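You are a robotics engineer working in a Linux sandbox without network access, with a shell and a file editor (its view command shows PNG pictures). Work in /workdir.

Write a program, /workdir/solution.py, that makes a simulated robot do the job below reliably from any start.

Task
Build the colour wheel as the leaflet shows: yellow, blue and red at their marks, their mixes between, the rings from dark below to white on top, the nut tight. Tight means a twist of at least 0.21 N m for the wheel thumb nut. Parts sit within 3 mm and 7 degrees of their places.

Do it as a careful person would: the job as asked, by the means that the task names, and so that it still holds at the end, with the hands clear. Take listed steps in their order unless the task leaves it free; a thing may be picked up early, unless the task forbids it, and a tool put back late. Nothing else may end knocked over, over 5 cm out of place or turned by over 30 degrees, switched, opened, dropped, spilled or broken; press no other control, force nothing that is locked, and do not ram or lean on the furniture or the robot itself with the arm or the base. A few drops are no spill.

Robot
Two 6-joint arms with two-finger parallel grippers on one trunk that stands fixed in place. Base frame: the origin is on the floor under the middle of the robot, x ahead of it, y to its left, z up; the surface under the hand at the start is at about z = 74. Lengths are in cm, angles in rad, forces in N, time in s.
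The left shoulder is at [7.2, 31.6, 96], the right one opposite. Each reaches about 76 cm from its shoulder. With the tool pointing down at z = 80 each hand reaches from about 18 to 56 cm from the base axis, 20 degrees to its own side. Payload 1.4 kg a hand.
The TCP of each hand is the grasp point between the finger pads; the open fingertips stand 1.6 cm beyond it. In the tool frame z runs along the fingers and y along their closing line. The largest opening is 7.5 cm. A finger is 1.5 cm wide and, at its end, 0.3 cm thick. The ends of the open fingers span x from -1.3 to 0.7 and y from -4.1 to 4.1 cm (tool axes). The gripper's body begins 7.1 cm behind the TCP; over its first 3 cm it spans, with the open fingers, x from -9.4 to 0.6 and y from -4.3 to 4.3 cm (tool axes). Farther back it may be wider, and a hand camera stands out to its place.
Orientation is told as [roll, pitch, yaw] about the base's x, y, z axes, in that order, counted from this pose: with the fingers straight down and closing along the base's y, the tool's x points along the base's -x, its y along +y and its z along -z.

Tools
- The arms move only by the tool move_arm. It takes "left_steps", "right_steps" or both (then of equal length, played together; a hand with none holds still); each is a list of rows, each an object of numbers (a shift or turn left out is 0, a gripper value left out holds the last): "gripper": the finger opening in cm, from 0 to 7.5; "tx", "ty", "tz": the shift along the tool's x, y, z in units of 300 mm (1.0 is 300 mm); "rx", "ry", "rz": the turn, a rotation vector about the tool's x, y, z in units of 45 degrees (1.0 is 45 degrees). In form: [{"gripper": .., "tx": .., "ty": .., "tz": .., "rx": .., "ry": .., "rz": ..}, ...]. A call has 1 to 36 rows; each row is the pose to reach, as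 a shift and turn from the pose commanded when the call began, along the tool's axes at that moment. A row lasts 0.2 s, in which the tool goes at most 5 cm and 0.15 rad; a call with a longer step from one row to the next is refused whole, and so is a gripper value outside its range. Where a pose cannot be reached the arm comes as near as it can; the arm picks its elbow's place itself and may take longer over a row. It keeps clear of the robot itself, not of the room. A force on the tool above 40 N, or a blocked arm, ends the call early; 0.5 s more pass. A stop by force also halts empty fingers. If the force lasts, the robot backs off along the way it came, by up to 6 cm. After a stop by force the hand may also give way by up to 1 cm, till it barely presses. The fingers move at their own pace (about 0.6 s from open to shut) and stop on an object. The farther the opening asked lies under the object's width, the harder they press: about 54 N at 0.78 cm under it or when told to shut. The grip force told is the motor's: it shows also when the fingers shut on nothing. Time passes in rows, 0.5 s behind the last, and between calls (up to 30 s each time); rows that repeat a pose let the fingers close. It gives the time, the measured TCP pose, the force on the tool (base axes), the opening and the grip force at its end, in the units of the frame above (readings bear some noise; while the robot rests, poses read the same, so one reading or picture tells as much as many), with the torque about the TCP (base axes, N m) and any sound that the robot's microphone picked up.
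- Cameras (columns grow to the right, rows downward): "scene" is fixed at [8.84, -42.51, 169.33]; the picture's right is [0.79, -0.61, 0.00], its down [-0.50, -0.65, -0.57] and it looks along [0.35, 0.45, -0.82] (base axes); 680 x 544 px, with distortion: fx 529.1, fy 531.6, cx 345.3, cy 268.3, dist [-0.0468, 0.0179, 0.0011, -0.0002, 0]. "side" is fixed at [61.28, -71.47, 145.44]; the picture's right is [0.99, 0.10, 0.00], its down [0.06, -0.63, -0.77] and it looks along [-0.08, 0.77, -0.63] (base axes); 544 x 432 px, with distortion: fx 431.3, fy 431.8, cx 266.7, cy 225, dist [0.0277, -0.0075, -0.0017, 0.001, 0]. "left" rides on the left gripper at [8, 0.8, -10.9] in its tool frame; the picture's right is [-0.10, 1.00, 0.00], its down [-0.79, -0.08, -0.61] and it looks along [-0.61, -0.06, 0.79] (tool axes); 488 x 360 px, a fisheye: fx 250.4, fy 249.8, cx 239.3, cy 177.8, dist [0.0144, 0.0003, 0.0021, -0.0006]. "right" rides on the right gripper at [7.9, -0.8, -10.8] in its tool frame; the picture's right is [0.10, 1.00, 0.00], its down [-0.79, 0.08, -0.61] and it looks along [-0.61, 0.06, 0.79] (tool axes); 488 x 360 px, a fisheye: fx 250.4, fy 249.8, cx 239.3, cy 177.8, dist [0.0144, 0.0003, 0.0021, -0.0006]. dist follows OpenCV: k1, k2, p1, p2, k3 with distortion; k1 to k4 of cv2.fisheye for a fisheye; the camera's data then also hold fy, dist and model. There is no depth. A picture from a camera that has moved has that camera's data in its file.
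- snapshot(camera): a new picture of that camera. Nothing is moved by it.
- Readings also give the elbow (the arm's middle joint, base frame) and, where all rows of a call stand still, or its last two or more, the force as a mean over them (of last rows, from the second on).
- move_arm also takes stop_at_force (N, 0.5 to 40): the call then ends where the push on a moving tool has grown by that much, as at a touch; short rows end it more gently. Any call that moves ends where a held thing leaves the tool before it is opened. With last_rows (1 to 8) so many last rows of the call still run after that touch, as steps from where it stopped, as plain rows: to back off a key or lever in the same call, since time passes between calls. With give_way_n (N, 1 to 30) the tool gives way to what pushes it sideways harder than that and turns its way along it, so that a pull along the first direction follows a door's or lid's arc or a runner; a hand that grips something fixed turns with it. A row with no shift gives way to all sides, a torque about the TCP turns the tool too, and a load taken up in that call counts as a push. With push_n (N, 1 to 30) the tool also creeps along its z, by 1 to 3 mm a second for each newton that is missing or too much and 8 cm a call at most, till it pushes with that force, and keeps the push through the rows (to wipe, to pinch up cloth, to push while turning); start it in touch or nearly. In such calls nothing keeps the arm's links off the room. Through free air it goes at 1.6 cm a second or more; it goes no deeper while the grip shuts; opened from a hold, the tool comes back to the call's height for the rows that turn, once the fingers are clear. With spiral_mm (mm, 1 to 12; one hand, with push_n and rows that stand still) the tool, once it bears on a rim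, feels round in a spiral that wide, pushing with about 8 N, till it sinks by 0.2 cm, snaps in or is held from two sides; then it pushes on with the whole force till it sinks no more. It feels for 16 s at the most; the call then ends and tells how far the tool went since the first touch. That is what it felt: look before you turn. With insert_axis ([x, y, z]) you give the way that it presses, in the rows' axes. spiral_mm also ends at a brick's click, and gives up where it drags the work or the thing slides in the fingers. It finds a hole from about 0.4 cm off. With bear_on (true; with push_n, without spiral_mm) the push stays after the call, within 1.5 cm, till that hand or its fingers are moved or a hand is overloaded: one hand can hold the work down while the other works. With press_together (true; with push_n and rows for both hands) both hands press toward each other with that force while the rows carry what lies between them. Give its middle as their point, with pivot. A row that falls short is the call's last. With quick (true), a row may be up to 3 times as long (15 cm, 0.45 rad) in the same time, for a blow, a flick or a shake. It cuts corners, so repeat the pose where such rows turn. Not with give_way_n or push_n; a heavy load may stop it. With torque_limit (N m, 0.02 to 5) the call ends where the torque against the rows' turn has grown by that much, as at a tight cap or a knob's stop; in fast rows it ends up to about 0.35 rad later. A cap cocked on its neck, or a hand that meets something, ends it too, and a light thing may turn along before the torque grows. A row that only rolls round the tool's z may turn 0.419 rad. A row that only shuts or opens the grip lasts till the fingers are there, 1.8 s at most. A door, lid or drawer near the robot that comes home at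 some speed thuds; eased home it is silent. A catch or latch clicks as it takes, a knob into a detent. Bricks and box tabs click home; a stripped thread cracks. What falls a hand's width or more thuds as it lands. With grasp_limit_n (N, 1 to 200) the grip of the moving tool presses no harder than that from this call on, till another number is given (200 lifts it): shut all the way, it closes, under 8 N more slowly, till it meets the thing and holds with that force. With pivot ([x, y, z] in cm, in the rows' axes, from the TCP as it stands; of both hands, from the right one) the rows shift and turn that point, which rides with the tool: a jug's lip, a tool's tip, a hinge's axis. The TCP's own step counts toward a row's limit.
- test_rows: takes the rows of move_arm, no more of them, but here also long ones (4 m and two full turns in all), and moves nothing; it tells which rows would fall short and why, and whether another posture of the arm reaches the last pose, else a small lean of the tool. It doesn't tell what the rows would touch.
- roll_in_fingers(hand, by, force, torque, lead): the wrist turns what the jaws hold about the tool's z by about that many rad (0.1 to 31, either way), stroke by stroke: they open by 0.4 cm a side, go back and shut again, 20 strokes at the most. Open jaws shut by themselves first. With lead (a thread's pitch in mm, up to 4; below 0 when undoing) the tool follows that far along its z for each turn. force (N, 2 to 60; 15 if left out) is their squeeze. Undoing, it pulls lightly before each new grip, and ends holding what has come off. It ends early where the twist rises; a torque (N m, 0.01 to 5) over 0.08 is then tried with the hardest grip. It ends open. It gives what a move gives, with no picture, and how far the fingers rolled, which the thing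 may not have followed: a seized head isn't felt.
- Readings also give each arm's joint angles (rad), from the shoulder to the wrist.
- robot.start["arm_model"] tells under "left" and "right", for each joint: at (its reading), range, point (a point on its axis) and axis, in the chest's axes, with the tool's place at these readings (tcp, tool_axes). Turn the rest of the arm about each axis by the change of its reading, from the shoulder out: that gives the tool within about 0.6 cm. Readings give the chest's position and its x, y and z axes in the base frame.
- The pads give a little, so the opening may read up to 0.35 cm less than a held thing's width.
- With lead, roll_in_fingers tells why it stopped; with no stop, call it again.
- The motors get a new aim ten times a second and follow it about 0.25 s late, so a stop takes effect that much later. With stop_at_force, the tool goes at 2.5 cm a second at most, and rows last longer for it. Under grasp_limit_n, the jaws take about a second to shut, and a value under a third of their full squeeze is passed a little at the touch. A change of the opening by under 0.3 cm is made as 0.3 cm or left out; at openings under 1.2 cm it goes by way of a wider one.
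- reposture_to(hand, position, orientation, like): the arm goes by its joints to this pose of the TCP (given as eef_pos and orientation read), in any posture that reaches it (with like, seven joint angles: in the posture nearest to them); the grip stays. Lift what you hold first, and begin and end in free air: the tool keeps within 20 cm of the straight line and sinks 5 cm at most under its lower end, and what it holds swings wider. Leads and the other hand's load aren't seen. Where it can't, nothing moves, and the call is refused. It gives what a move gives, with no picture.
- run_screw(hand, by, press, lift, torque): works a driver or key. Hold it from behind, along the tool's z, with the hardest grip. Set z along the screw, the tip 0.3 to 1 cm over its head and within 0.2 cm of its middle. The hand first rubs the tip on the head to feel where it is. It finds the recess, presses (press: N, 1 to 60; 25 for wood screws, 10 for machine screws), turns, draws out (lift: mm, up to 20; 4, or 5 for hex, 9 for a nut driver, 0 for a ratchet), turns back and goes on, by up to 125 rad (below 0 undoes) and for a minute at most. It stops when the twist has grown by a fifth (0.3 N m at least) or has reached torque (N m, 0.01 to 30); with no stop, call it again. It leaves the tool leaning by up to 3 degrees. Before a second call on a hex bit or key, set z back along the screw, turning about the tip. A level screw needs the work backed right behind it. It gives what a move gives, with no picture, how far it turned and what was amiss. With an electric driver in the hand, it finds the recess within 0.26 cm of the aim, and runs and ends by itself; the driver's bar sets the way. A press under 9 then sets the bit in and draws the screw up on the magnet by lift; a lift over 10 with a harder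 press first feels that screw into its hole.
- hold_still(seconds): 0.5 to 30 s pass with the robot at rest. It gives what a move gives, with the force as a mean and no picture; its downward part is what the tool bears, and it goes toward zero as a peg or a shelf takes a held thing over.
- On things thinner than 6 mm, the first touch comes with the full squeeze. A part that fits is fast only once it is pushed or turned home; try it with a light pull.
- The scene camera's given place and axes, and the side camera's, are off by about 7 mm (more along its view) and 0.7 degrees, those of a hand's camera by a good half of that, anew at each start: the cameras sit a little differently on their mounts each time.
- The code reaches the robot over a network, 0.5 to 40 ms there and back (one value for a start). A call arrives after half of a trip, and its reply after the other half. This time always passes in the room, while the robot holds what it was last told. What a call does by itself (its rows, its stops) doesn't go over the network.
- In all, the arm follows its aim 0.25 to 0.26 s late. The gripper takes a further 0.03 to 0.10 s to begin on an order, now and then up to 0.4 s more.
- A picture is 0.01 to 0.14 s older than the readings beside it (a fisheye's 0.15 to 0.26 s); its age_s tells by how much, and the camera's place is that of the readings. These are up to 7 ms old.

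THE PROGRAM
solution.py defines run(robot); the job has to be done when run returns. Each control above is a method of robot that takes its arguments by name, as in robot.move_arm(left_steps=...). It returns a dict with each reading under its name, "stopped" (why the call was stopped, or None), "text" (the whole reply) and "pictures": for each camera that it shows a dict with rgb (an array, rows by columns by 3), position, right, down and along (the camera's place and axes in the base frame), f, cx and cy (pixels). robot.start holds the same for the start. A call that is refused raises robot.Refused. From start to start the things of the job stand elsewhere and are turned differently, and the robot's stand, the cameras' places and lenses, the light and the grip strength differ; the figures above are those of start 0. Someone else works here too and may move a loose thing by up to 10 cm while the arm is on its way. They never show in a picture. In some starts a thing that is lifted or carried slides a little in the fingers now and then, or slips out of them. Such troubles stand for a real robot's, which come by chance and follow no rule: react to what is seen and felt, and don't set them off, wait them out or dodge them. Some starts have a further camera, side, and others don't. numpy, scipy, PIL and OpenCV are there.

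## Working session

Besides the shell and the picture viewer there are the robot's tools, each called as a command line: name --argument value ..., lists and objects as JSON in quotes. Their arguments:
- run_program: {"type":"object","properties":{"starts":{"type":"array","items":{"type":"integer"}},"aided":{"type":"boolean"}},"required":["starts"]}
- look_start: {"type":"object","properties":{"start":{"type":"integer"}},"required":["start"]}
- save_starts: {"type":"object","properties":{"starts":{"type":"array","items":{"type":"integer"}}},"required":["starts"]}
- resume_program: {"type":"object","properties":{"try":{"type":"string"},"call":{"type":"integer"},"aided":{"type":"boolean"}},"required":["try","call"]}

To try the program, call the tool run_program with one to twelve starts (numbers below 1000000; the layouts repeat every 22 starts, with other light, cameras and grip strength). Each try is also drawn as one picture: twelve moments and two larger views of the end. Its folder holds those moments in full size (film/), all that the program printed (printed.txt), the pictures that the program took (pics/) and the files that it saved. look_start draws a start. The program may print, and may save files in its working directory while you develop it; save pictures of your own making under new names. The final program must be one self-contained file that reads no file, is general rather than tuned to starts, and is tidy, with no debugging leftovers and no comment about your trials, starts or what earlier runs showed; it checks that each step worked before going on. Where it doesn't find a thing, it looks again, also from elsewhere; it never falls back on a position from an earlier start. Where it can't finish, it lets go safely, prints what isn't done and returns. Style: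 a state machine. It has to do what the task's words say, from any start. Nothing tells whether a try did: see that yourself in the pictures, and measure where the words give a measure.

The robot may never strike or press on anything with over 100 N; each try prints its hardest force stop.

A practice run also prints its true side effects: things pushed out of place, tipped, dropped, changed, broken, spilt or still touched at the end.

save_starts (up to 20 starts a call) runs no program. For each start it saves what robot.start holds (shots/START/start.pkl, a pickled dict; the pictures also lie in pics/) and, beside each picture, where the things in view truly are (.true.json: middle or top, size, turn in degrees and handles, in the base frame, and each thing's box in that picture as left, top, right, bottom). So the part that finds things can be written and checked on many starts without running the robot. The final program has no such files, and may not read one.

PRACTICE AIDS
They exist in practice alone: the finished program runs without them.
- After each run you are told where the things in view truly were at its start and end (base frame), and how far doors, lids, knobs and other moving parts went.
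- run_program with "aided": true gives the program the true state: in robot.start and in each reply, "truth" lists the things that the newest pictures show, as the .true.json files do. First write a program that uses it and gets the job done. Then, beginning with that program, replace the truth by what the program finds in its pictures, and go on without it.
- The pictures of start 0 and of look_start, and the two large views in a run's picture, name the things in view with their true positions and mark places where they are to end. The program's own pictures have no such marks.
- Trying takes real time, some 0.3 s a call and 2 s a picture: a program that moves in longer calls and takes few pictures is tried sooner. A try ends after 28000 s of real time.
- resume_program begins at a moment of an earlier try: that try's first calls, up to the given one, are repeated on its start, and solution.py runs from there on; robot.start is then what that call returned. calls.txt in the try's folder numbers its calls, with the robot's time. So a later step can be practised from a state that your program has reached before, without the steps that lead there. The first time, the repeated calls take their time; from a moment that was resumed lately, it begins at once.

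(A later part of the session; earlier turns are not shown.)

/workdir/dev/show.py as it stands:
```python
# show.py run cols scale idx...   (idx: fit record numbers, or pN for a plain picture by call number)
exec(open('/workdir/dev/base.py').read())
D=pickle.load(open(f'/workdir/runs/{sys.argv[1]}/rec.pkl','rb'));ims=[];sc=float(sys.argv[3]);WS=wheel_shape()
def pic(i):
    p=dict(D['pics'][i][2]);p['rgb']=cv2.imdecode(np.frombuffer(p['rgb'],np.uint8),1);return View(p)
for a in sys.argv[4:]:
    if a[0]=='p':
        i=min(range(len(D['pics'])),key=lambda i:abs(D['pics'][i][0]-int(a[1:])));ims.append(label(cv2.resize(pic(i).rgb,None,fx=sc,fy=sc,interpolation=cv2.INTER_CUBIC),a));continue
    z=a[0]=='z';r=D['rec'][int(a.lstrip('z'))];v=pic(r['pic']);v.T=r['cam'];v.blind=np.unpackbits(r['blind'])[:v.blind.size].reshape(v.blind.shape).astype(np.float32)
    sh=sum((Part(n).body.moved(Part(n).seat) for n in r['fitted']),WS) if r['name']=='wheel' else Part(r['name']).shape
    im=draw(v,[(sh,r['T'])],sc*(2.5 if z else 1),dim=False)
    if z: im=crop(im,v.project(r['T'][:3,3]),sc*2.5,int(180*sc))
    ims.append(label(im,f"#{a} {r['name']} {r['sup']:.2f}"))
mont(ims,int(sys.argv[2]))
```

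```bash
cd /workdir; for n in 0 3 4 21; do echo == $n; grep -E "^S " runs/021_start$n/log.txt | awk '{printf "%s:%s ", $2, substr($3,1,3)}' | sed 's/choose:[a-zA-Z]* //g' | fold -w 2000; echo; grep -E "REPLY|REFUSED|Trace|END" runs/021_start$n/log.txt | cut -c1-200 | sort | uniq -c | head; done
```

```text
== 0
begin:Non locate_wheel:red survey:red calibrate:red calibrate:red draw_wheel:red inspect:red decide:red pick:red carry:red set_down:red inspect:red decide:red pick:red carry:red fit_block:red check:red inspect:blu decide:blu pick:blu carry:blu fit_block:blu check:blu inspect:yel decide:yel pick:yel carry:yel fit_block:yel check:yel inspect:ora decide:ora pick:ora carry:ora set_down:ora inspect:ora decide:ora pick:ora carry:ora set_down:ora inspect:ora decide:ora pick:ora carry:ora fit_block:ora check:ora inspect:vio decide:vio pick:vio carry:vio set_down:vio inspect:vio decide:vio pick:vio carry:vio fit_block:vio check:vio inspect:gre decide:gre pick:gre carry:gre fit_block:gre check:gre inspect:ind decide:ind pick:ind carry:ind fit_block:ind check:ind inspect:tea decide:tea pick:tea carry:tea fit_block:tea check:tea inspect:lim decide:lim pick:lim carry:lim fit_block:lim check:lim inspect:amb decide:amb pick:amb carry:amb fit_block:amb check:amb inspect:ver decide:ver pick:ver carry:ver set_down:ver inspect:ver decide:ver pick:ver carry:ver fit_block:ver check:ver inspect:mag decide:mag pick:mag carry:mag set_down:mag inspect:mag decide:mag pick:mag carry:mag fit_block:mag check:mag inspect:bla decide:bla pick:bla carry:bla fit_ring:bla check:bla inspect:umb decide:umb pick:umb carry:umb fit_ring:umb check:umb inspect:och decide:och pick:och carry:och fit_ring:och check:och inspect:san decide:san pick:san carry:san fit_ring:san check:san inspect:whi decide:whi pick:whi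 carry:whi fit_ring:whi regrasp:whi carry:whi set_down:whi inspect:whi decide:whi pick:whi carry:whi fit_ring:whi check:whi inspect:nut decide:nut pick:nut carry:nut set_down:nut inspect:nut decide:nut pick:nut carry:nut fit_nut:nut check:nut take_nut:nut run_nut:nut tighten:nut run_nut:nut tighten:nut run_nut:nut tighten:nut run_nut:nut tighten:nut run_nut:nut tighten:nut run_nut:nut tighten:nut run_nut:nut tighten:nut run_nut:nut tighten:nut run_nut:nut tighten:nut run_nut:nut tighten:nut run_nut:nu
t tighten:nut run_nut:nut tighten:nut review:Non return_wheel:Non withdraw:Non 
      1   REPLY move_arm stopped in row 14 (left hand): the torque grew by the amount asked; the commanded pose is now the measured one []
      2   REPLY move_arm stopped in row 5 (left hand): the torque grew by the amount asked; the commanded pose is now the measured one []
      5   REPLY move_arm stopped in row 6 (left hand): the torque grew by the amount asked; the commanded pose is now the measured one []
      2   REPLY move_arm stopped in row 7 (left hand): the torque grew by the amount asked; the commanded pose is now the measured one []
      1   REPLY move_arm stopped in row 8 (left hand): the torque grew by the amount asked; the commanded pose is now the measured one []
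      1   REPLY move_arm stopped in row 9 (left hand): the torque grew by the amount asked; the commanded pose is now the measured one []
      1 END {'calls': 818, 'pics': 192, 't': 2081.9, 'states': 220, 'last': 191, 'ho': 555}
== 3
begin:Non locate_wheel:red survey:red calibrate:red calibrate:red draw_wheel:red inspect:red decide:red pick:red inspect:red survey:red inspect:red decide:red pick:red carry:red set_down:red inspect:red decide:red pick:red carry:red fit_block:red check:red inspect:blu decide:blu pick:blu carry:blu fit_block:blu check:blu inspect:yel decide:yel pick:yel carry:yel fit_block:yel check:yel inspect:ora decide:ora pick:ora carry:ora set_down:ora inspect:ora decide:ora pick:ora carry:ora fit_block:ora check:ora inspect:vio decide:vio pick:vio inspect:vio decide:vio pick:vio inspect:vio decide:vio pick:vio inspect:vio decide:vio pick:vio inspect:vio decide:vio pick:vio inspect:vio decide:vio pick:vio inspect:vio decide:vio pick:vio inspect:vio decide:vio pick:vio inspect:vio decide:vio pick:vio inspect:vio decide:vio pick:vio inspect:vio decide:vio pick:vio inspect:vio decide:vio pick:vio inspect:vio decide:vio pick:vio inspect:vio decide:vio pick:vio withdraw:vio 
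      1   REPLY move_arm None ["right hand out of reach, approached as far as the arm can: row 13 (row 13: the arm would meet the robot's body; short by 0.5 cm and 0.017 rad)"]
      1 END {'calls': 257, 'pics': 94, 't': 665.9, 'states': 117, 'last': 93, 'ho': 189}
== 4
begin:Non locate_wheel:red survey:red calibrate:red calibrate:red draw_wheel:red inspect:red decide:red pick:red carry:red fit_block:red check:red inspect:blu decide:blu pick:blu carry:blu set_down:blu inspect:blu decide:blu pick:blu carry:blu fit_block:blu check:blu inspect:yel decide:yel pick:yel carry:yel set_down:yel inspect:yel decide:yel pick:yel carry:yel fit_block:yel check:yel inspect:ora decide:ora pick:ora carry:ora set_down:ora inspect:ora decide:ora pick:ora carry:ora fit_block:ora check:ora inspect:vio decide:vio pick:vio carry:vio set_down:vio inspect:vio decide:vio pick:vio carry:vio fit_block:vio check:vio inspect:gre decide:gre pick:gre carry:gre fit_block:gre check:gre inspect:ind decide:ind pick:ind carry:ind fit_block:ind check:ind inspect:tea decide:tea pick:tea carry:tea fit_block:tea check:tea inspect:lim decide:lim pick:lim carry:lim fit_block:lim check:lim inspect:amb decide:amb pick:amb carry:amb set_down:amb inspect:amb decide:amb pick:amb carry:amb fit_block:amb check:amb inspect:ver decide:ver pick:ver carry:ver set_down:ver inspect:ver decide:ver pick:ver carry:ver set_down:ver inspect:ver decide:ver pick:ver carry:ver fit_block:ver regrasp:ver carry:ver set_down:ver inspect:ver decide:ver pick:ver carry:ver fit_block:ver regrasp:ver carry:ver set_down:ver inspect:ver decide:ver pick:ver carry:ver fit_block:ver regrasp:ver carry:ver set_down:ver inspect:ver decide:ver pick:ver carry:ver fit_block:ver check:ver inspect:mag decide:mag pick:mag carry:mag fit_block:mag check:mag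 inspect:bla decide:bla pick:bla carry:bla fit_ring:bla check:bla inspect:umb decide:umb pick:umb carry:umb fit_ring:umb check:umb inspect:och decide:och pick:och carry:och fit_ring:och check:och inspect:san decide:san pick:san carry:san fit_ring:san check:san inspect:whi decide:whi pick:whi carry:whi fit_ring:whi check:whi inspect:nut decide:nut pick:nut carry:nut fit_nut:nut check:nut take_nut:nut run_nut:nut tighten:nut review:Non return_wheel:Non withdraw:Non 
      1   REPLY move_arm stopped in row 6 (left hand): the torque grew by the amount asked; the commanded pose is now the measured one []
      1 END {'calls': 860, 'pics': 215, 't': 2261.2, 'states': 218, 'last': 214, 'ho': 704}
== 21
begin:Non locate_wheel:red survey:red calibrate:red calibrate:red draw_wheel:red inspect:red decide:red pick:red carry:red fit_block:red check:red inspect:blu decide:blu pick:blu carry:blu fit_block:blu check:blu inspect:yel decide:yel pick:yel carry:yel set_down:yel inspect:yel decide:yel pick:yel carry:yel fit_block:yel check:yel inspect:ora decide:ora pick:ora carry:ora set_down:ora inspect:ora decide:ora pick:ora carry:ora fit_block:ora check:ora inspect:vio decide:vio pick:vio carry:vio set_down:vio inspect:vio decide:vio pick:vio carry:vio set_down:vio inspect:vio decide:vio pick:vio carry:vio fit_block:vio check:vio inspect:gre decide:gre pick:gre carry:gre set_down:gre inspect:gre decide:gre pick:gre carry:gre set_down:gre inspect:gre decide:gre pick:gre carry:gre fit_block:gre check:gre inspect:ind decide:ind pick:ind carry:ind set_down:ind inspect:ind decide:ind pick:ind carry:ind fit_block:ind check:ind inspect:tea decide:tea pick:tea carry:tea set_down:tea inspect:tea decide:tea pick:tea carry:tea fit_block:tea check:tea inspect:lim decide:lim pick:lim inspect:lim survey:lim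 inspect:lim decide:lim pick:lim carry:lim set_down:lim inspect:lim decide:lim pick:lim inspect:lim decide:lim pick:lim inspect:lim decide:lim pick:lim carry:lim fit_block:lim check:lim inspect:amb decide:amb pick:amb carry:amb set_down:amb inspect:amb decide:amb pick:amb carry:amb fit_block:amb check:amb inspect:ver decide:ver pick:ver carry:ver set_down:ver inspect:ver decide:ver pick:ver recover:ver carry:ver set_down:ver inspect:ver decide:ver pick:ver carry:ver fit_block:ver check:ver inspect:mag decide:mag pick:mag carry:mag fit_block:mag check:mag inspect:bla decide:bla pick:bla carry:bla fit_ring:bla check:bla inspect:umb decide:umb pick:umb carry:umb fit_ring:umb check:umb inspect:och decide:och pick:och carry:och fit_ring:och check:och inspect:san decide:san pick:san carry:san fit_ring:san check:san inspect:whi decide:whi pick:whi carry:whi fit_ring:whi check:whi survey:nut 
inspect:nut survey:nut inspect:nut survey:nut inspect:nut survey:nut inspect:nut decide:nut inspect:nut survey:nut inspect:nut decide:nut pick:nut carry:nut fit_nut:nut check:nut take_nut:nut run_nut:nut tighten:nut run_nut:nut tighten:nut run_nut:nut tighten:nut run_nut:nut recover:nut withdraw:nut 
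      1   REFUSED reposture_to it found no way there; nothing moved
      1   REPLY move_arm None ["right hand out of reach, approached as far as the arm can: row 1 (row 1: the arm would meet the robot's body; short by 0.3 cm and 0.035 rad)"]
      1   REPLY move_arm None ["right hand out of reach, approached as far as the arm can: row 12 (row 12: the arm would meet the robot's body; short by 1.5 cm and 0.07 rad)"]
      1   REPLY move_arm None ["right hand out of reach, approached as far as the arm can: row 21 (row 21: the arm would meet the robot's body; short by 0.4 cm and 0.07 rad)"]
      1   REPLY move_arm None ["right hand out of reach, approached as far as the arm can: row 31 (row 31: the arm would meet the robot's body; short by 0.4 cm and 0.07 rad)"]
      1   REPLY move_arm None ["right hand out of reach, approached as far as the arm can: row 6 (row 6: the arm would meet the robot's body; short by 0.4 cm and 0.105 rad)"]
      1   REPLY move_arm None ["right hand out of reach, approached as far as the arm can: row 9 (row 9: the arm would meet the robot's body; short by 0.6 cm and 0.07 rad)"]
      1   REPLY move_arm None ['right hand out of reach, approached as far as the arm can: row 1 (row 1: joint 6 at its end (1 is at the shoulder); short by 1.0 cm and 0.052 rad)']
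      1   REPLY move_arm None ['right hand out of reach, approached as far as the arm can: row 1 (row 1: joint 6 at its end (1 is at the shoulder); short by 1.1 cm and 0.14 rad)']
      1   REPLY move_arm None ['right hand out of reach, approached as far as the arm can: row 11 (row 11: joint 6 at its end (1 is at the shoulder); short by 0.6 cm and 0.105 rad)']
```

View /workdir/runs/021_start0/film.png

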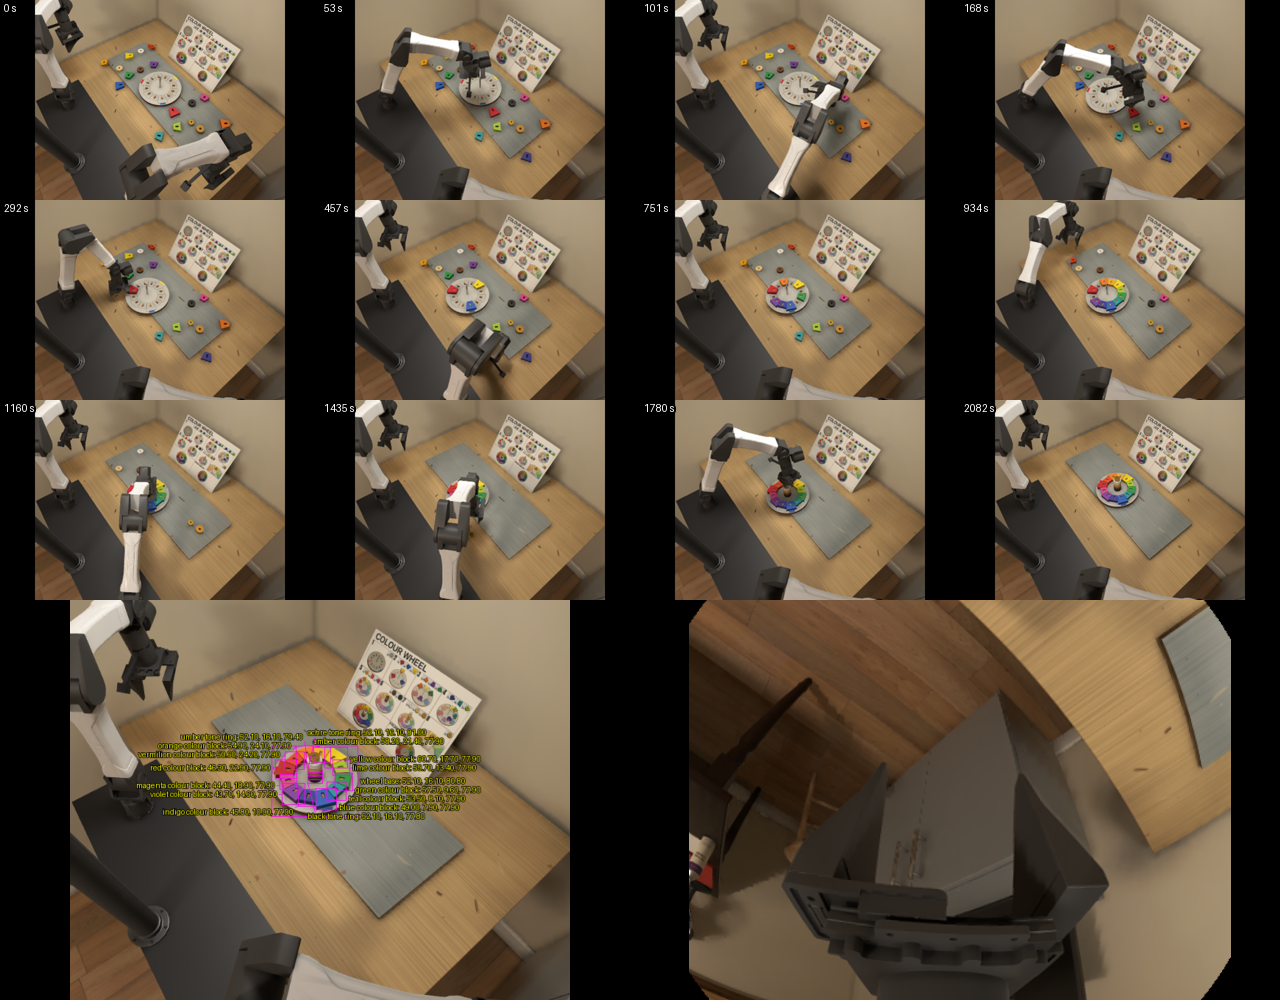

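```bash
cd /workdir; awk '/^S take_nut/{f=1} f' runs/021_start0/log.txt | grep -vE "^S choose" | awk '/^S tighten/{n++} n>=1' | cut -c1-150 | sed -E 's/ +/ /g' | awk '/^S/{print; next} /tw/{match($0,/tw-?[0-9.]+/); printf "%s ", substr($0,RSTART+2,RLENGTH-2); next} /REPLY/{printf "STOP "; next} /#/{print; next} {printf "| "}' | head -70
```

```text
S tighten nut c601 t1642 a2 
0.06 0.12 0.08 0.07 0.04 0.10 0.02 |  #223 nut 0.72/37 [ 0.01 0.29 0.1 -0.69 1.46 -0.03]
S run_nut nut c610 t1652 a3 
-0.06 | STOP -0.09 S tighten nut c613 t1658 a3 
0.08 0.01 0.05 0.08 0.05 0.04 0.00 |  #224 nut 0.71/36 [ 0. 0.03 -0.07 -0.49 1.1 -0.01]
S run_nut nut c622 t1668 a4 
-0.04 | 0.05 0.03 |  #225 nut 0.83/41 [-0.05 -0.24 0.04 1.1 0.37 0. ]
0.01 | 0.06 0.02 |  #226 nut 0.77/37 [ 0.02 -0.01 -0.06 0.94 0.1 -0. ]
-0.08 | 0.10 0.04 |  #227 nut 0.77/38 [ 0.03 0.02 -0.1 0.74 0.04 -0. ]
-0.02 | 0.08 0.01 |  #228 nut 0.78/38 [ 0.05 -0.08 -0.02 0.46 -0.01 -0. ]
0.00 | 0.09 0.03 |  #229 nut 0.74/37 [-0.06 -0.08 -0.08 0.12 -0.09 -0.01]
-0.07 | 0.07 -0.01 |  #230 nut 0.80/39 [-0. 0.03 -0.14 0.06 -0.13 -0.01]
-0.10 | STOP -0.06 S tighten nut c661 t1794 a4 
0.05 0.05 0.03 0.08 0.07 0.05 0.03 |  #231 nut 0.72/39 [ 0.06 0.29 0.08 -0.39 1.25 -0.02]
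S run_nut nut c670 t1804 a5 
-0.05 | STOP 0.01 S tighten nut c673 t1810 a5 
0.09 0.06 0.05 0.04 0.06 0.04 -0.01 |  #232 nut 0.70/35 [-0.02 -0.01 -0.04 -0.39 1.35 -0.03]
S run_nut nut c682 t1820 a6 
-0.01 | STOP -0.02 S tighten nut c685 t1827 a6 
0.04 0.08 0.05 0.07 0.06 0.08 0.02 |  #233 nut 0.69/34 [ 0.05 0.09 0.06 -0.67 1.32 -0.03]
S run_nut nut c694 t1837 a7 
-0.04 | STOP 0.00 S tighten nut c697 t1843 a7 
0.08 0.06 0.05 0.03 0.05 0.08 -0.03 |  #234 nut 0.73/37 [ 0.01 -0.05 -0.03 -0.28 1.14 -0.02]
S run_nut nut c706 t1853 a8 
-0.05 | 0.07 0.03 |  #235 nut 0.77/39 [-0.02 -0.3 0.05 0.76 0.07 0.01]
-0.03 | 0.06 0.05 |  #236 nut 0.77/38 [ 0.02 -0.03 -0.07 0.33 -0.14 -0. ]
-0.01 | 0.05 0.07 |  #237 nut 0.76/38 [-0.04 -0.06 -0.08 0.03 -0.1 0.01]
-0.04 | 0.07 -0.02 |  #238 nut 0.76/38 [-0.01 0.01 -0.1 -0.13 0.08 0.02]
-0.04 | STOP 0.00 S tighten nut c733 t1940 a8 
0.06 0.06 0.06 0.09 0.04 0.05 0.04 |  #239 nut 0.73/34 [-0. 0.36 0.06 -0.63 1.39 -0.03]
S run_nut nut c742 t1950 a9 
-0.02 | STOP -0.09 S tighten nut c745 t1957 a9 
0.08 0.09 0.07 0.10 0.06 0.07 -0.04 |  #240 nut 0.72/39 [ 0.06 0.01 -0.03 -0.22 0.63 -0.02]
S run_nut nut c754 t1968 a10 
-0.05 | STOP 0.02 S tighten nut c757 t1974 a10 
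0.05 0.03 0.05 0.04 0.09 0.04 -0.02 |  #241 nut 0.77/40 [-0.12 -0.04 -0.02 -0.3 1.14 -0.04]
S run_nut nut c766 t1985 a11 
-0.02 | STOP -0.04 S tighten nut c769 t1990 a11 
0.07 0.07 0.08 0.08 0.08 0.10 -0.01 |  #242 nut 0.70/35 [ 0.13 0.04 0.09 -0.4 1.07 -0.02]
S run_nut nut c778 t2001 a12 
-0.05 | STOP 0.04 S tighten nut c781 t2008 a12 
0.06 0.06 0.08 0.09 0.08 0.10 0.05 |  #243 nut 0.70/33 [-0.07 0.01 -0.08 -0.8 1.25 -0.02]
S run_nut nut c790 t2018 a13 
-0.02 | STOP -0.45 S tighten nut c793 t2027 a13 
-0.07 -0.04 0.07 0.34 0.54 0.57 -0.35 |  #244 nut 0.68/35 [ 0.09 0.03 0.1 -0.07 1.68 -0.04]
 #245 wheel 0.60/385 [ 0.02 0.08 0.11 0.21 -0.19 -0.07]
-0.05 S review None c803 t2040 a1 
| 0.03  #246 wheel 0.64/498 [-0.01 -0.14 0.01 0.04 -0.21 0.04]
 #247 red 0.69/20 [-0.02 -0.03 -0.01 -0.02 0.03 -0.09]
 #248 blue 0.71/64 [-0.04 -0. -0.03 0.33 0.11 -0.37]
 #249 yellow 0.86/67 [ 0.03 -0.01 -0.03 0.11 0.02 -0.17]
 #250 orange 0.75/55 [-0. 0.01 -0.01 -0.1 0.07 0.53]
 #251 violet 0.70/26 [ 0.03 0.06 -0.02 0.03 0.03 -0.38]
 #252 green 0.81/61 [ 0.02 -0.07 0.01 0.21 -0.17 -0.22]
 #253 indigo 0.61/47 [ 0.02 -0.02 -0. -0.08 -0.12 -0.47]
 #254 teal 0.70/46 [-0.04 -0.06 -0.03 0.16 -0.03 0.04]
 #255 lime 0.87/60 [ 0.02 0.03 0.01 0.54 -0.41 0.45]
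 #256 amber 0.62/42 [ 0.15 -0.21 0.05 -0.11 0.17 0.14]
 #257 vermilion 0.79/56 [ 0.08 0.05 -0.05 0.26 -0.14 0.12]
 #258 magenta 0.98/8 [-0.01 0.03 -0.01 -0.01 -0. 0.22]
S return_wheel None c806 t2045 a2 
0.03  #259 wheel 0.62/341 [-0.22 0.04 0.09 0.18 0.42 -0.5 ]
0.00 | 0.02 0.01 0.00 0.01 | -0.01  #260 wheel 0.64/336 [ 0.05 -0.08 0.15 0.06 -0.03 2.94]
S withdraw None c817 t2075 a3 
-0.01 | 
```

```bash
cd /workdir; awk '/^S take_nut/{f=1} f' runs/021_start0/log.txt | head -150 | grep -E "^S|#|F \[" | cut -c1-150 | sed -E 's/ +/ /g' | head -50
```

```text
S take_nut nut c559 t1509 a2 
 #216 nut 0.80/41 [-0.04 0.1 0.07 -2.09 2.39 -0.71]
S run_nut nut c562 t1521 a2 
 c565 l n24 at [43.72 17.02 87.69] miss [ 0.04 0.03 -0.31 0.54 0.21 -0.22] F [-0. -0. -1.] op3.06 tw0.08
 #217 nut 0.75/35 [ 0.03 -0.09 -0.08 0.69 -0.01 0. ]
 c571 l n24 at [43.67 16.96 87.81] miss [-0.04 0.06 -0.1 0.59 0.27 -0.03] F [-0. -0. -1.] op3.03 tw0.08
 #218 nut 0.76/38 [-0.05 -0.02 -0.1 0.07 -0.19 0.03]
 c577 l n24 at [43.68 17.06 87.69] miss [ 0.03 0.18 -0.12 0.61 0.13 0.48] F [-0. -0. -1.] op3.03 tw0.05
 #219 nut 0.75/36 [ 0.03 -0.09 -0.04 0.2 -0.25 0.02]
 c583 l n24 at [43.64 17. 87.54] miss [-0.04 0.21 -0.23 1.16 0.32 0.01] F [-0. -0. -1.] op3.03 tw0.00
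 #220 nut 0.78/36 [ 0.02 -0. -0.02 0.35 0.05 -0. ]
 c589 l n24 at [43.69 17.01 87.68] miss [-0.02 0.22 -0.06 0.86 0.09 0.32] F [-0. -0. -1.] op3.03 tw0.02
 #221 nut 0.78/37 [ 0.02 0.01 -0.04 0.15 -0.1 -0. ]
 c595 l n24 at [43.71 17.04 87.6 ] miss [-0.01 0.24 -0.11 0.95 0.01 -0.11] F [-0. -0. -1.] op3.03 tw0.07
 #222 nut 0.78/35 [-0.01 0.01 -0.05 0.21 0.01 0. ]
 c601 l n24 at [43.5 16.74 87.51] miss [ -0.21 -0.06 -0.14 0.69 -0.72 118.87] F [-0. -0. -1.] op3.03 tw0.00
S tighten nut c601 t1642 a2 
 #223 nut 0.72/37 [ 0.01 0.29 0.1 -0.69 1.46 -0.03]
S run_nut nut c610 t1652 a3 
 c613 l n24 at [43.68 16.9 87.74] miss [ -0.04 -0.19 -0.01 -0.02 -0.21 118.15] F [-0. -0. -1.] op3.09 tw-0.09
S tighten nut c613 t1658 a3 
 #224 nut 0.71/36 [ 0. 0.03 -0.07 -0.49 1.1 -0.01]
S run_nut nut c622 t1668 a4 
 c625 l n24 at [43.73 16.81 87.63] miss [ 0.01 -0.32 -0.05 -0.49 0.11 1.45] F [-0. -0. -1.] op3.06 tw0.05
 #225 nut 0.83/41 [-0.05 -0.24 0.04 1.1 0.37 0. ]
 c631 l n24 at [43.72 16.96 87.62] miss [ 0.05 0.07 -0.1 0.34 0.2 1.66] F [-0. -0. -1.] op3.06 tw0.06
 #226 nut 0.77/37 [ 0.02 -0.01 -0.06 0.94 0.1 -0. ]
 c637 l n24 at [43.73 16.88 87.53] miss [ 0.03 -0. -0.12 0.33 0.12 1.43] F [-0. -0. -1.] op3.06 tw0.10
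 #227 nut 0.77/38 [ 0.03 0.02 -0.1 0.74 0.04 -0. ]
 c643 l n24 at [43.74 16.87 87.45] miss [ 0.01 -0.03 -0.1 0.33 0.16 1.05] F [-0. -0. -1.] op3.06 tw0.08
 #228 nut 0.78/38 [ 0.05 -0.08 -0.02 0.46 -0.01 -0. ]
 c649 l n24 at [43.71 16.89 87.38] miss [-0.06 0.07 -0.16 0.42 0.29 1.3 ] F [-0. -0. -1.] op3.03 tw0.09
 #229 nut 0.74/37 [-0.06 -0.08 -0.08 0.12 -0.09 -0.01]
 c655 l n24 at [43.72 17.01 87.36] miss [-0. 0.27 -0.1 0.88 0.06 1.45] F [-0. -0. -1.] op3.03 tw0.07
 #230 nut 0.80/39 [-0. 0.03 -0.14 0.06 -0.13 -0.01]
 c661 l n24 at [43.49 16.75 87.21] miss [ -0.23 -0.02 -0.1 0.58 -0.35 111.43] F [-0. -0. -1.] op3.03 tw-0.06
S tighten nut c661 t1794 a4 
 #231 nut 0.72/39 [ 0.06 0.29 0.08 -0.39 1.25 -0.02]
S run_nut nut c670 t1804 a5 
 c673 l n24 at [43.64 16.81 87.37] miss [ -0.13 -0.25 -0.02 -0.03 -0.29 112.97] F [-0. -0. -1.] op3.09 tw0.01
S tighten nut c673 t1810 a5 
 #232 nut 0.70/35 [-0.02 -0.01 -0.04 -0.39 1.35 -0.03]
S run_nut nut c682 t1820 a6 
 c685 l n24 at [43.73 16.9 87.26] miss [ -0.03 -0.15 -0.09 -0.02 -0.26 116.73] F [-0. -0. -1.] op3.03 tw-0.02
S tighten nut c685 t1827 a6 
```

```bash
cd /workdir; awk '/^S inspect violet/{f=1} f' runs/021_start3/log.txt | grep -vE "^S (choose|decide)" | cut -c1-170 | sed -E 's/ +/ /g' | head -75
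```

```text
S inspect violet c194 t509 a1 
 c195 l n15 at [66.74 39.65 86.57] miss [ 0.15 -0.08 0.28 0.03 -0.27 0. ] op7.51 tw-0.04
 #76 violet 0.59/29 [ -0.17 -0.15 -0.12 -17.42 12.75 -53.51]
S pick violet c196 t514 a1 left cost11.3 lean75 finalFalse op7.4 directFalse at[72.72 40.43 76.25] tilt27
 c197 l n11 at [72.38 40.5 81.43] miss [-0. -0.08 0.35 0.09 -0.23 0.29] op7.51 tw0.02
 #77 violet 0.38/18 [-0.41 0. -0.42 -4.54 -1. -3.36]
S inspect violet c198 t518 a2 
 c199 l n7 at [66.08 39.74 85.64] miss [-0.33 0.14 -1.22 -0.18 1.29 0.29] op7.51 tw-0.04
 #78 violet 0.55/29 [ -0.55 -0.1 -0.28 -82.72 9.53 -147.8 ]
S pick violet c200 t521 a2 left cost9.5 lean80 finalFalse op6.4 directFalse at[72.17 40.33 76.17] tilt32
 c201 l n11 at [71.79 40.14 80.97] miss [-0.04 -0.27 0.05 0.21 0.25 0.31] op6.39 tw-0.05
 #79 violet 0.33/10 [-0.21 0.26 -0.67 -1.66 -2.01 -0.69]
S inspect violet c202 t526 a3 
 c203 l n11 at [65.69 39.71 86.02] miss [-0.17 0.21 -0.76 -0.14 0.87 -0.21] op7.51 tw-0.07
 #80 violet 0.59/30 [-0.08 -0.03 0.01 0.42 -0.3 0.08]
S pick violet c204 t530 a3 left cost9.4 lean80 finalFalse op6.4 directFalse at[72.09 40.3 76.18] tilt31
 c205 l n11 at [71.78 40.12 81.08] miss [ 0.03 -0.25 0.14 0.1 -0.09 0.46] op6.39 tw-0.01
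 #81 violet 0.28/8 [-0.24 0.31 -0.66 -0.4 -3.12 -3.3 ]
S inspect violet c206 t535 a4 
 c207 l n11 at [65.51 39.62 85.98] miss [-0.27 0.15 -0.81 -0.18 0.83 0.14] op7.51 tw-0.06
 #82 violet 0.58/31 [-0.26 -0.04 0. -0.51 0.45 0.2 ]
S pick violet c208 t539 a4 left cost9.3 lean80 finalFalse op6.4 directFalse at[71.83 40.27 76.17] tilt32
 c209 l n11 at [71.37 40.48 80.86] miss [-0.13 0.14 -0.06 0.21 0.34 0.51] op6.39 tw-0.03
 #83 violet 0.35/11 [-0.21 0.54 -0.69 -0.45 -3.34 -4.16]
S inspect violet c210 t544 a5 
 c211 l n11 at [65.39 39.62 86.33] miss [-0.13 0.18 -0.44 -0.23 0.68 0.38] op7.51 tw-0.02
 #84 violet 0.58/30 [ 0.17 0.1 0.04 0.19 -0.05 0.48]
S pick violet c212 t548 a5 left cost9.4 lean80 finalFalse op6.4 directFalse at[72. 40.36 76.18] tilt32
 c213 l n11 at [71.58 40.51 80.66] miss [-0.08 0.09 -0.27 0.17 0.36 0.51] op6.39 tw-0.01
 #85 violet 0.41/12 [-0.09 0.4 -0.75 0.42 -3.32 -4.27]
S inspect violet c214 t553 a6 
 c215 l n11 at [65.57 39.5 86.28] miss [-0.11 -0.03 -0.5 -0.04 0.65 0.04] op7.51 tw-0.02
 #86 violet 0.58/35 [-0.07 -0.25 -0.04 56.05 -4.38 89.19]
S pick violet c216 t557 a6 left cost9.2 lean75 finalFalse op6.7 directFalse at[71.93 40.11 76.3 ] tilt32
 c217 l n12 at [70.94 40.01 81.18] miss [-0.32 0.13 -0.23 -0.12 0.52 0.08] op6.80 tw-0.06
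 #87 violet 0.50/34 [-0.13 0.27 -0.32 -5.83 -4.78 0.21]
S inspect violet c218 t562 a7 
 c219 l n12 at [65.54 39.19 86.75] miss [-0.07 -0.11 -0.16 -0.03 0.21 0.01] op7.51 tw0.01
 #88 violet 0.56/35 [-0.04 0.1 0.05 -0.83 0.83 -0.13]
S pick violet c220 t566 a7 left cost9.3 lean80 finalFalse op7.0 directFalse at[71.89 40.22 76.29] tilt33
 c221 l n10 at [71.57 40.26 80.82] miss [-0. 0.18 -0.23 0.05 0.05 0.4 ] op7.00 tw-0.05
 #89 violet 0.44/28 [-0.2 -0.15 -0.4 -3.67 -9.7 1.97]
S inspect violet c222 t571 a8 
 c223 l n10 at [65.58 39.44 86.66] miss [ 0. 0.04 -0.24 -0.09 0.19 -0.14] op7.51 tw0.02
 #90 violet 0.56/33 [-0.09 0.06 -0.11 0.32 -0.05 0.09]
S pick violet c224 t575 a8 left cost9.2 lean75 finalFalse op6.7 directFalse at[71.8 40.27 76.31] tilt33
 c225 l n13 at [71.08 40.21 81.26] miss [-0.07 0.17 -0.16 0.04 0.01 0.07] op6.80 tw-0.07
 #91 violet 0.57/37 [-0.22 0.09 -0.22 -6.59 -3.54 -1.28]
 c227 l n13 at [70.55 40.3 77.16] miss [-0.29 0. -0.21 0.02 0.38 -0.02] op6.80 tw-0.01
 c228 l n12 at [70.81 40.31 77.22] miss [-0.32 0.01 -0.35 -0.05 0.45 0.01] op6.80 tw-0.04
 c229 grip (0, 15) op0.00 38.9
 c230 l n1 at [71.01 40.34 77.12] miss [0. 0. 0. 0. 0. 0.] op0.00 tw0.00
 c231 grip (np.float64(6.747470625230937),) op6.80 0.0
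 c232 l n7 at [70.68 40.28 80.35] miss [-0.25 -0.04 -0.61 -0.06 0.44 0. ] op6.80 tw-0.03
S inspect violet c232 t602 a9 
 c233 l n10 at [65.36 39.72 86.65] miss [-0.12 0.15 0.06 -0.07 -0.07 0.14] op7.51 tw-0.01
 #92 violet 0.55/25 [ 1.17 0.52 0.82 -61.43 -3.07 -91.58]
S pick violet c234 t605 a9 left cost13.5 lean85 finalFalse op6.4 directFalse at[72.96 40.92 76.5 ] tilt37
 c235 l n14 at [71.64 41.25 80.97] miss [-0.2 -0.22 -0.73 0.38 0.66 0.07] op6.39 tw-0.02
 #93 violet 0.12/8 [-0.04 0.1 -0.38 0.81 -1.44 0.36]
S inspect violet c236 t611 a10 
 c237 l n13 at [66.55 40.06 86.89] miss [-0.11 0.01 -0.22 0.07 0.51 -0.03] op7.51 tw-0.05
 #94 violet 0.54/27 [ 0.28 -0.27 0.2 11.15 -4.89 7.72]
S pick violet c238 t615 a10 left cost13.0 lean80 finalFalse op6.4 directFalse at[73.24 40.66 76.4 ] tilt31
 c239 l n11 at [72.74 40.56 80.82] miss [-0.15 -0.16 -0.33 0.13 0.43 0.41] op6.39 tw0.00
 #95 violet 0.10/5 [-0.07 0.45 -0.51 -0.36 -2.77 -3.09]
S inspect violet c240 t620 a11 
 c241 l n11 at [67.01 39.92 86.89] miss [ 0.08 0.11 -0.12 -0.09 0.19 -0.09] op7.51 tw-0.03
 #96 violet 0.55/28 [ 0.44 -0.03 0.16 0.24 0.23 -0.37]
S pick violet c242 t624 a11 left cost13.6 lean80 finalFalse op6.4 directFalse at[73.68 40.63 76.26] tilt31
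 c243 l n11 at [72.73 40.77 80.87] miss [-0.18 0.05 -0.4 0.17 0.42 0.51] op6.39 tw-0.01
 #97 violet 0.10/5 [-0.15 -0.01 -0.36 -0.09 -0.2 0.16]
S inspect violet c244 t629 a12 
 c245 l n11 at [67.53 39.89 86.92] miss [ 0.16 0.1 0.05 -0.07 0.02 0.04] op7.51 tw-0.01
 #98 violet 0.58/31 [ 0.28 -0.05 0.24 2.42 0.44 -1.5 ]
```

```bash
cd /workdir; python dev/show.py 021_start3 4 0.9 z76 z77 z78 z79 z86 z87 z91 z92 76 77 91 98
```

```text
(no output)
```

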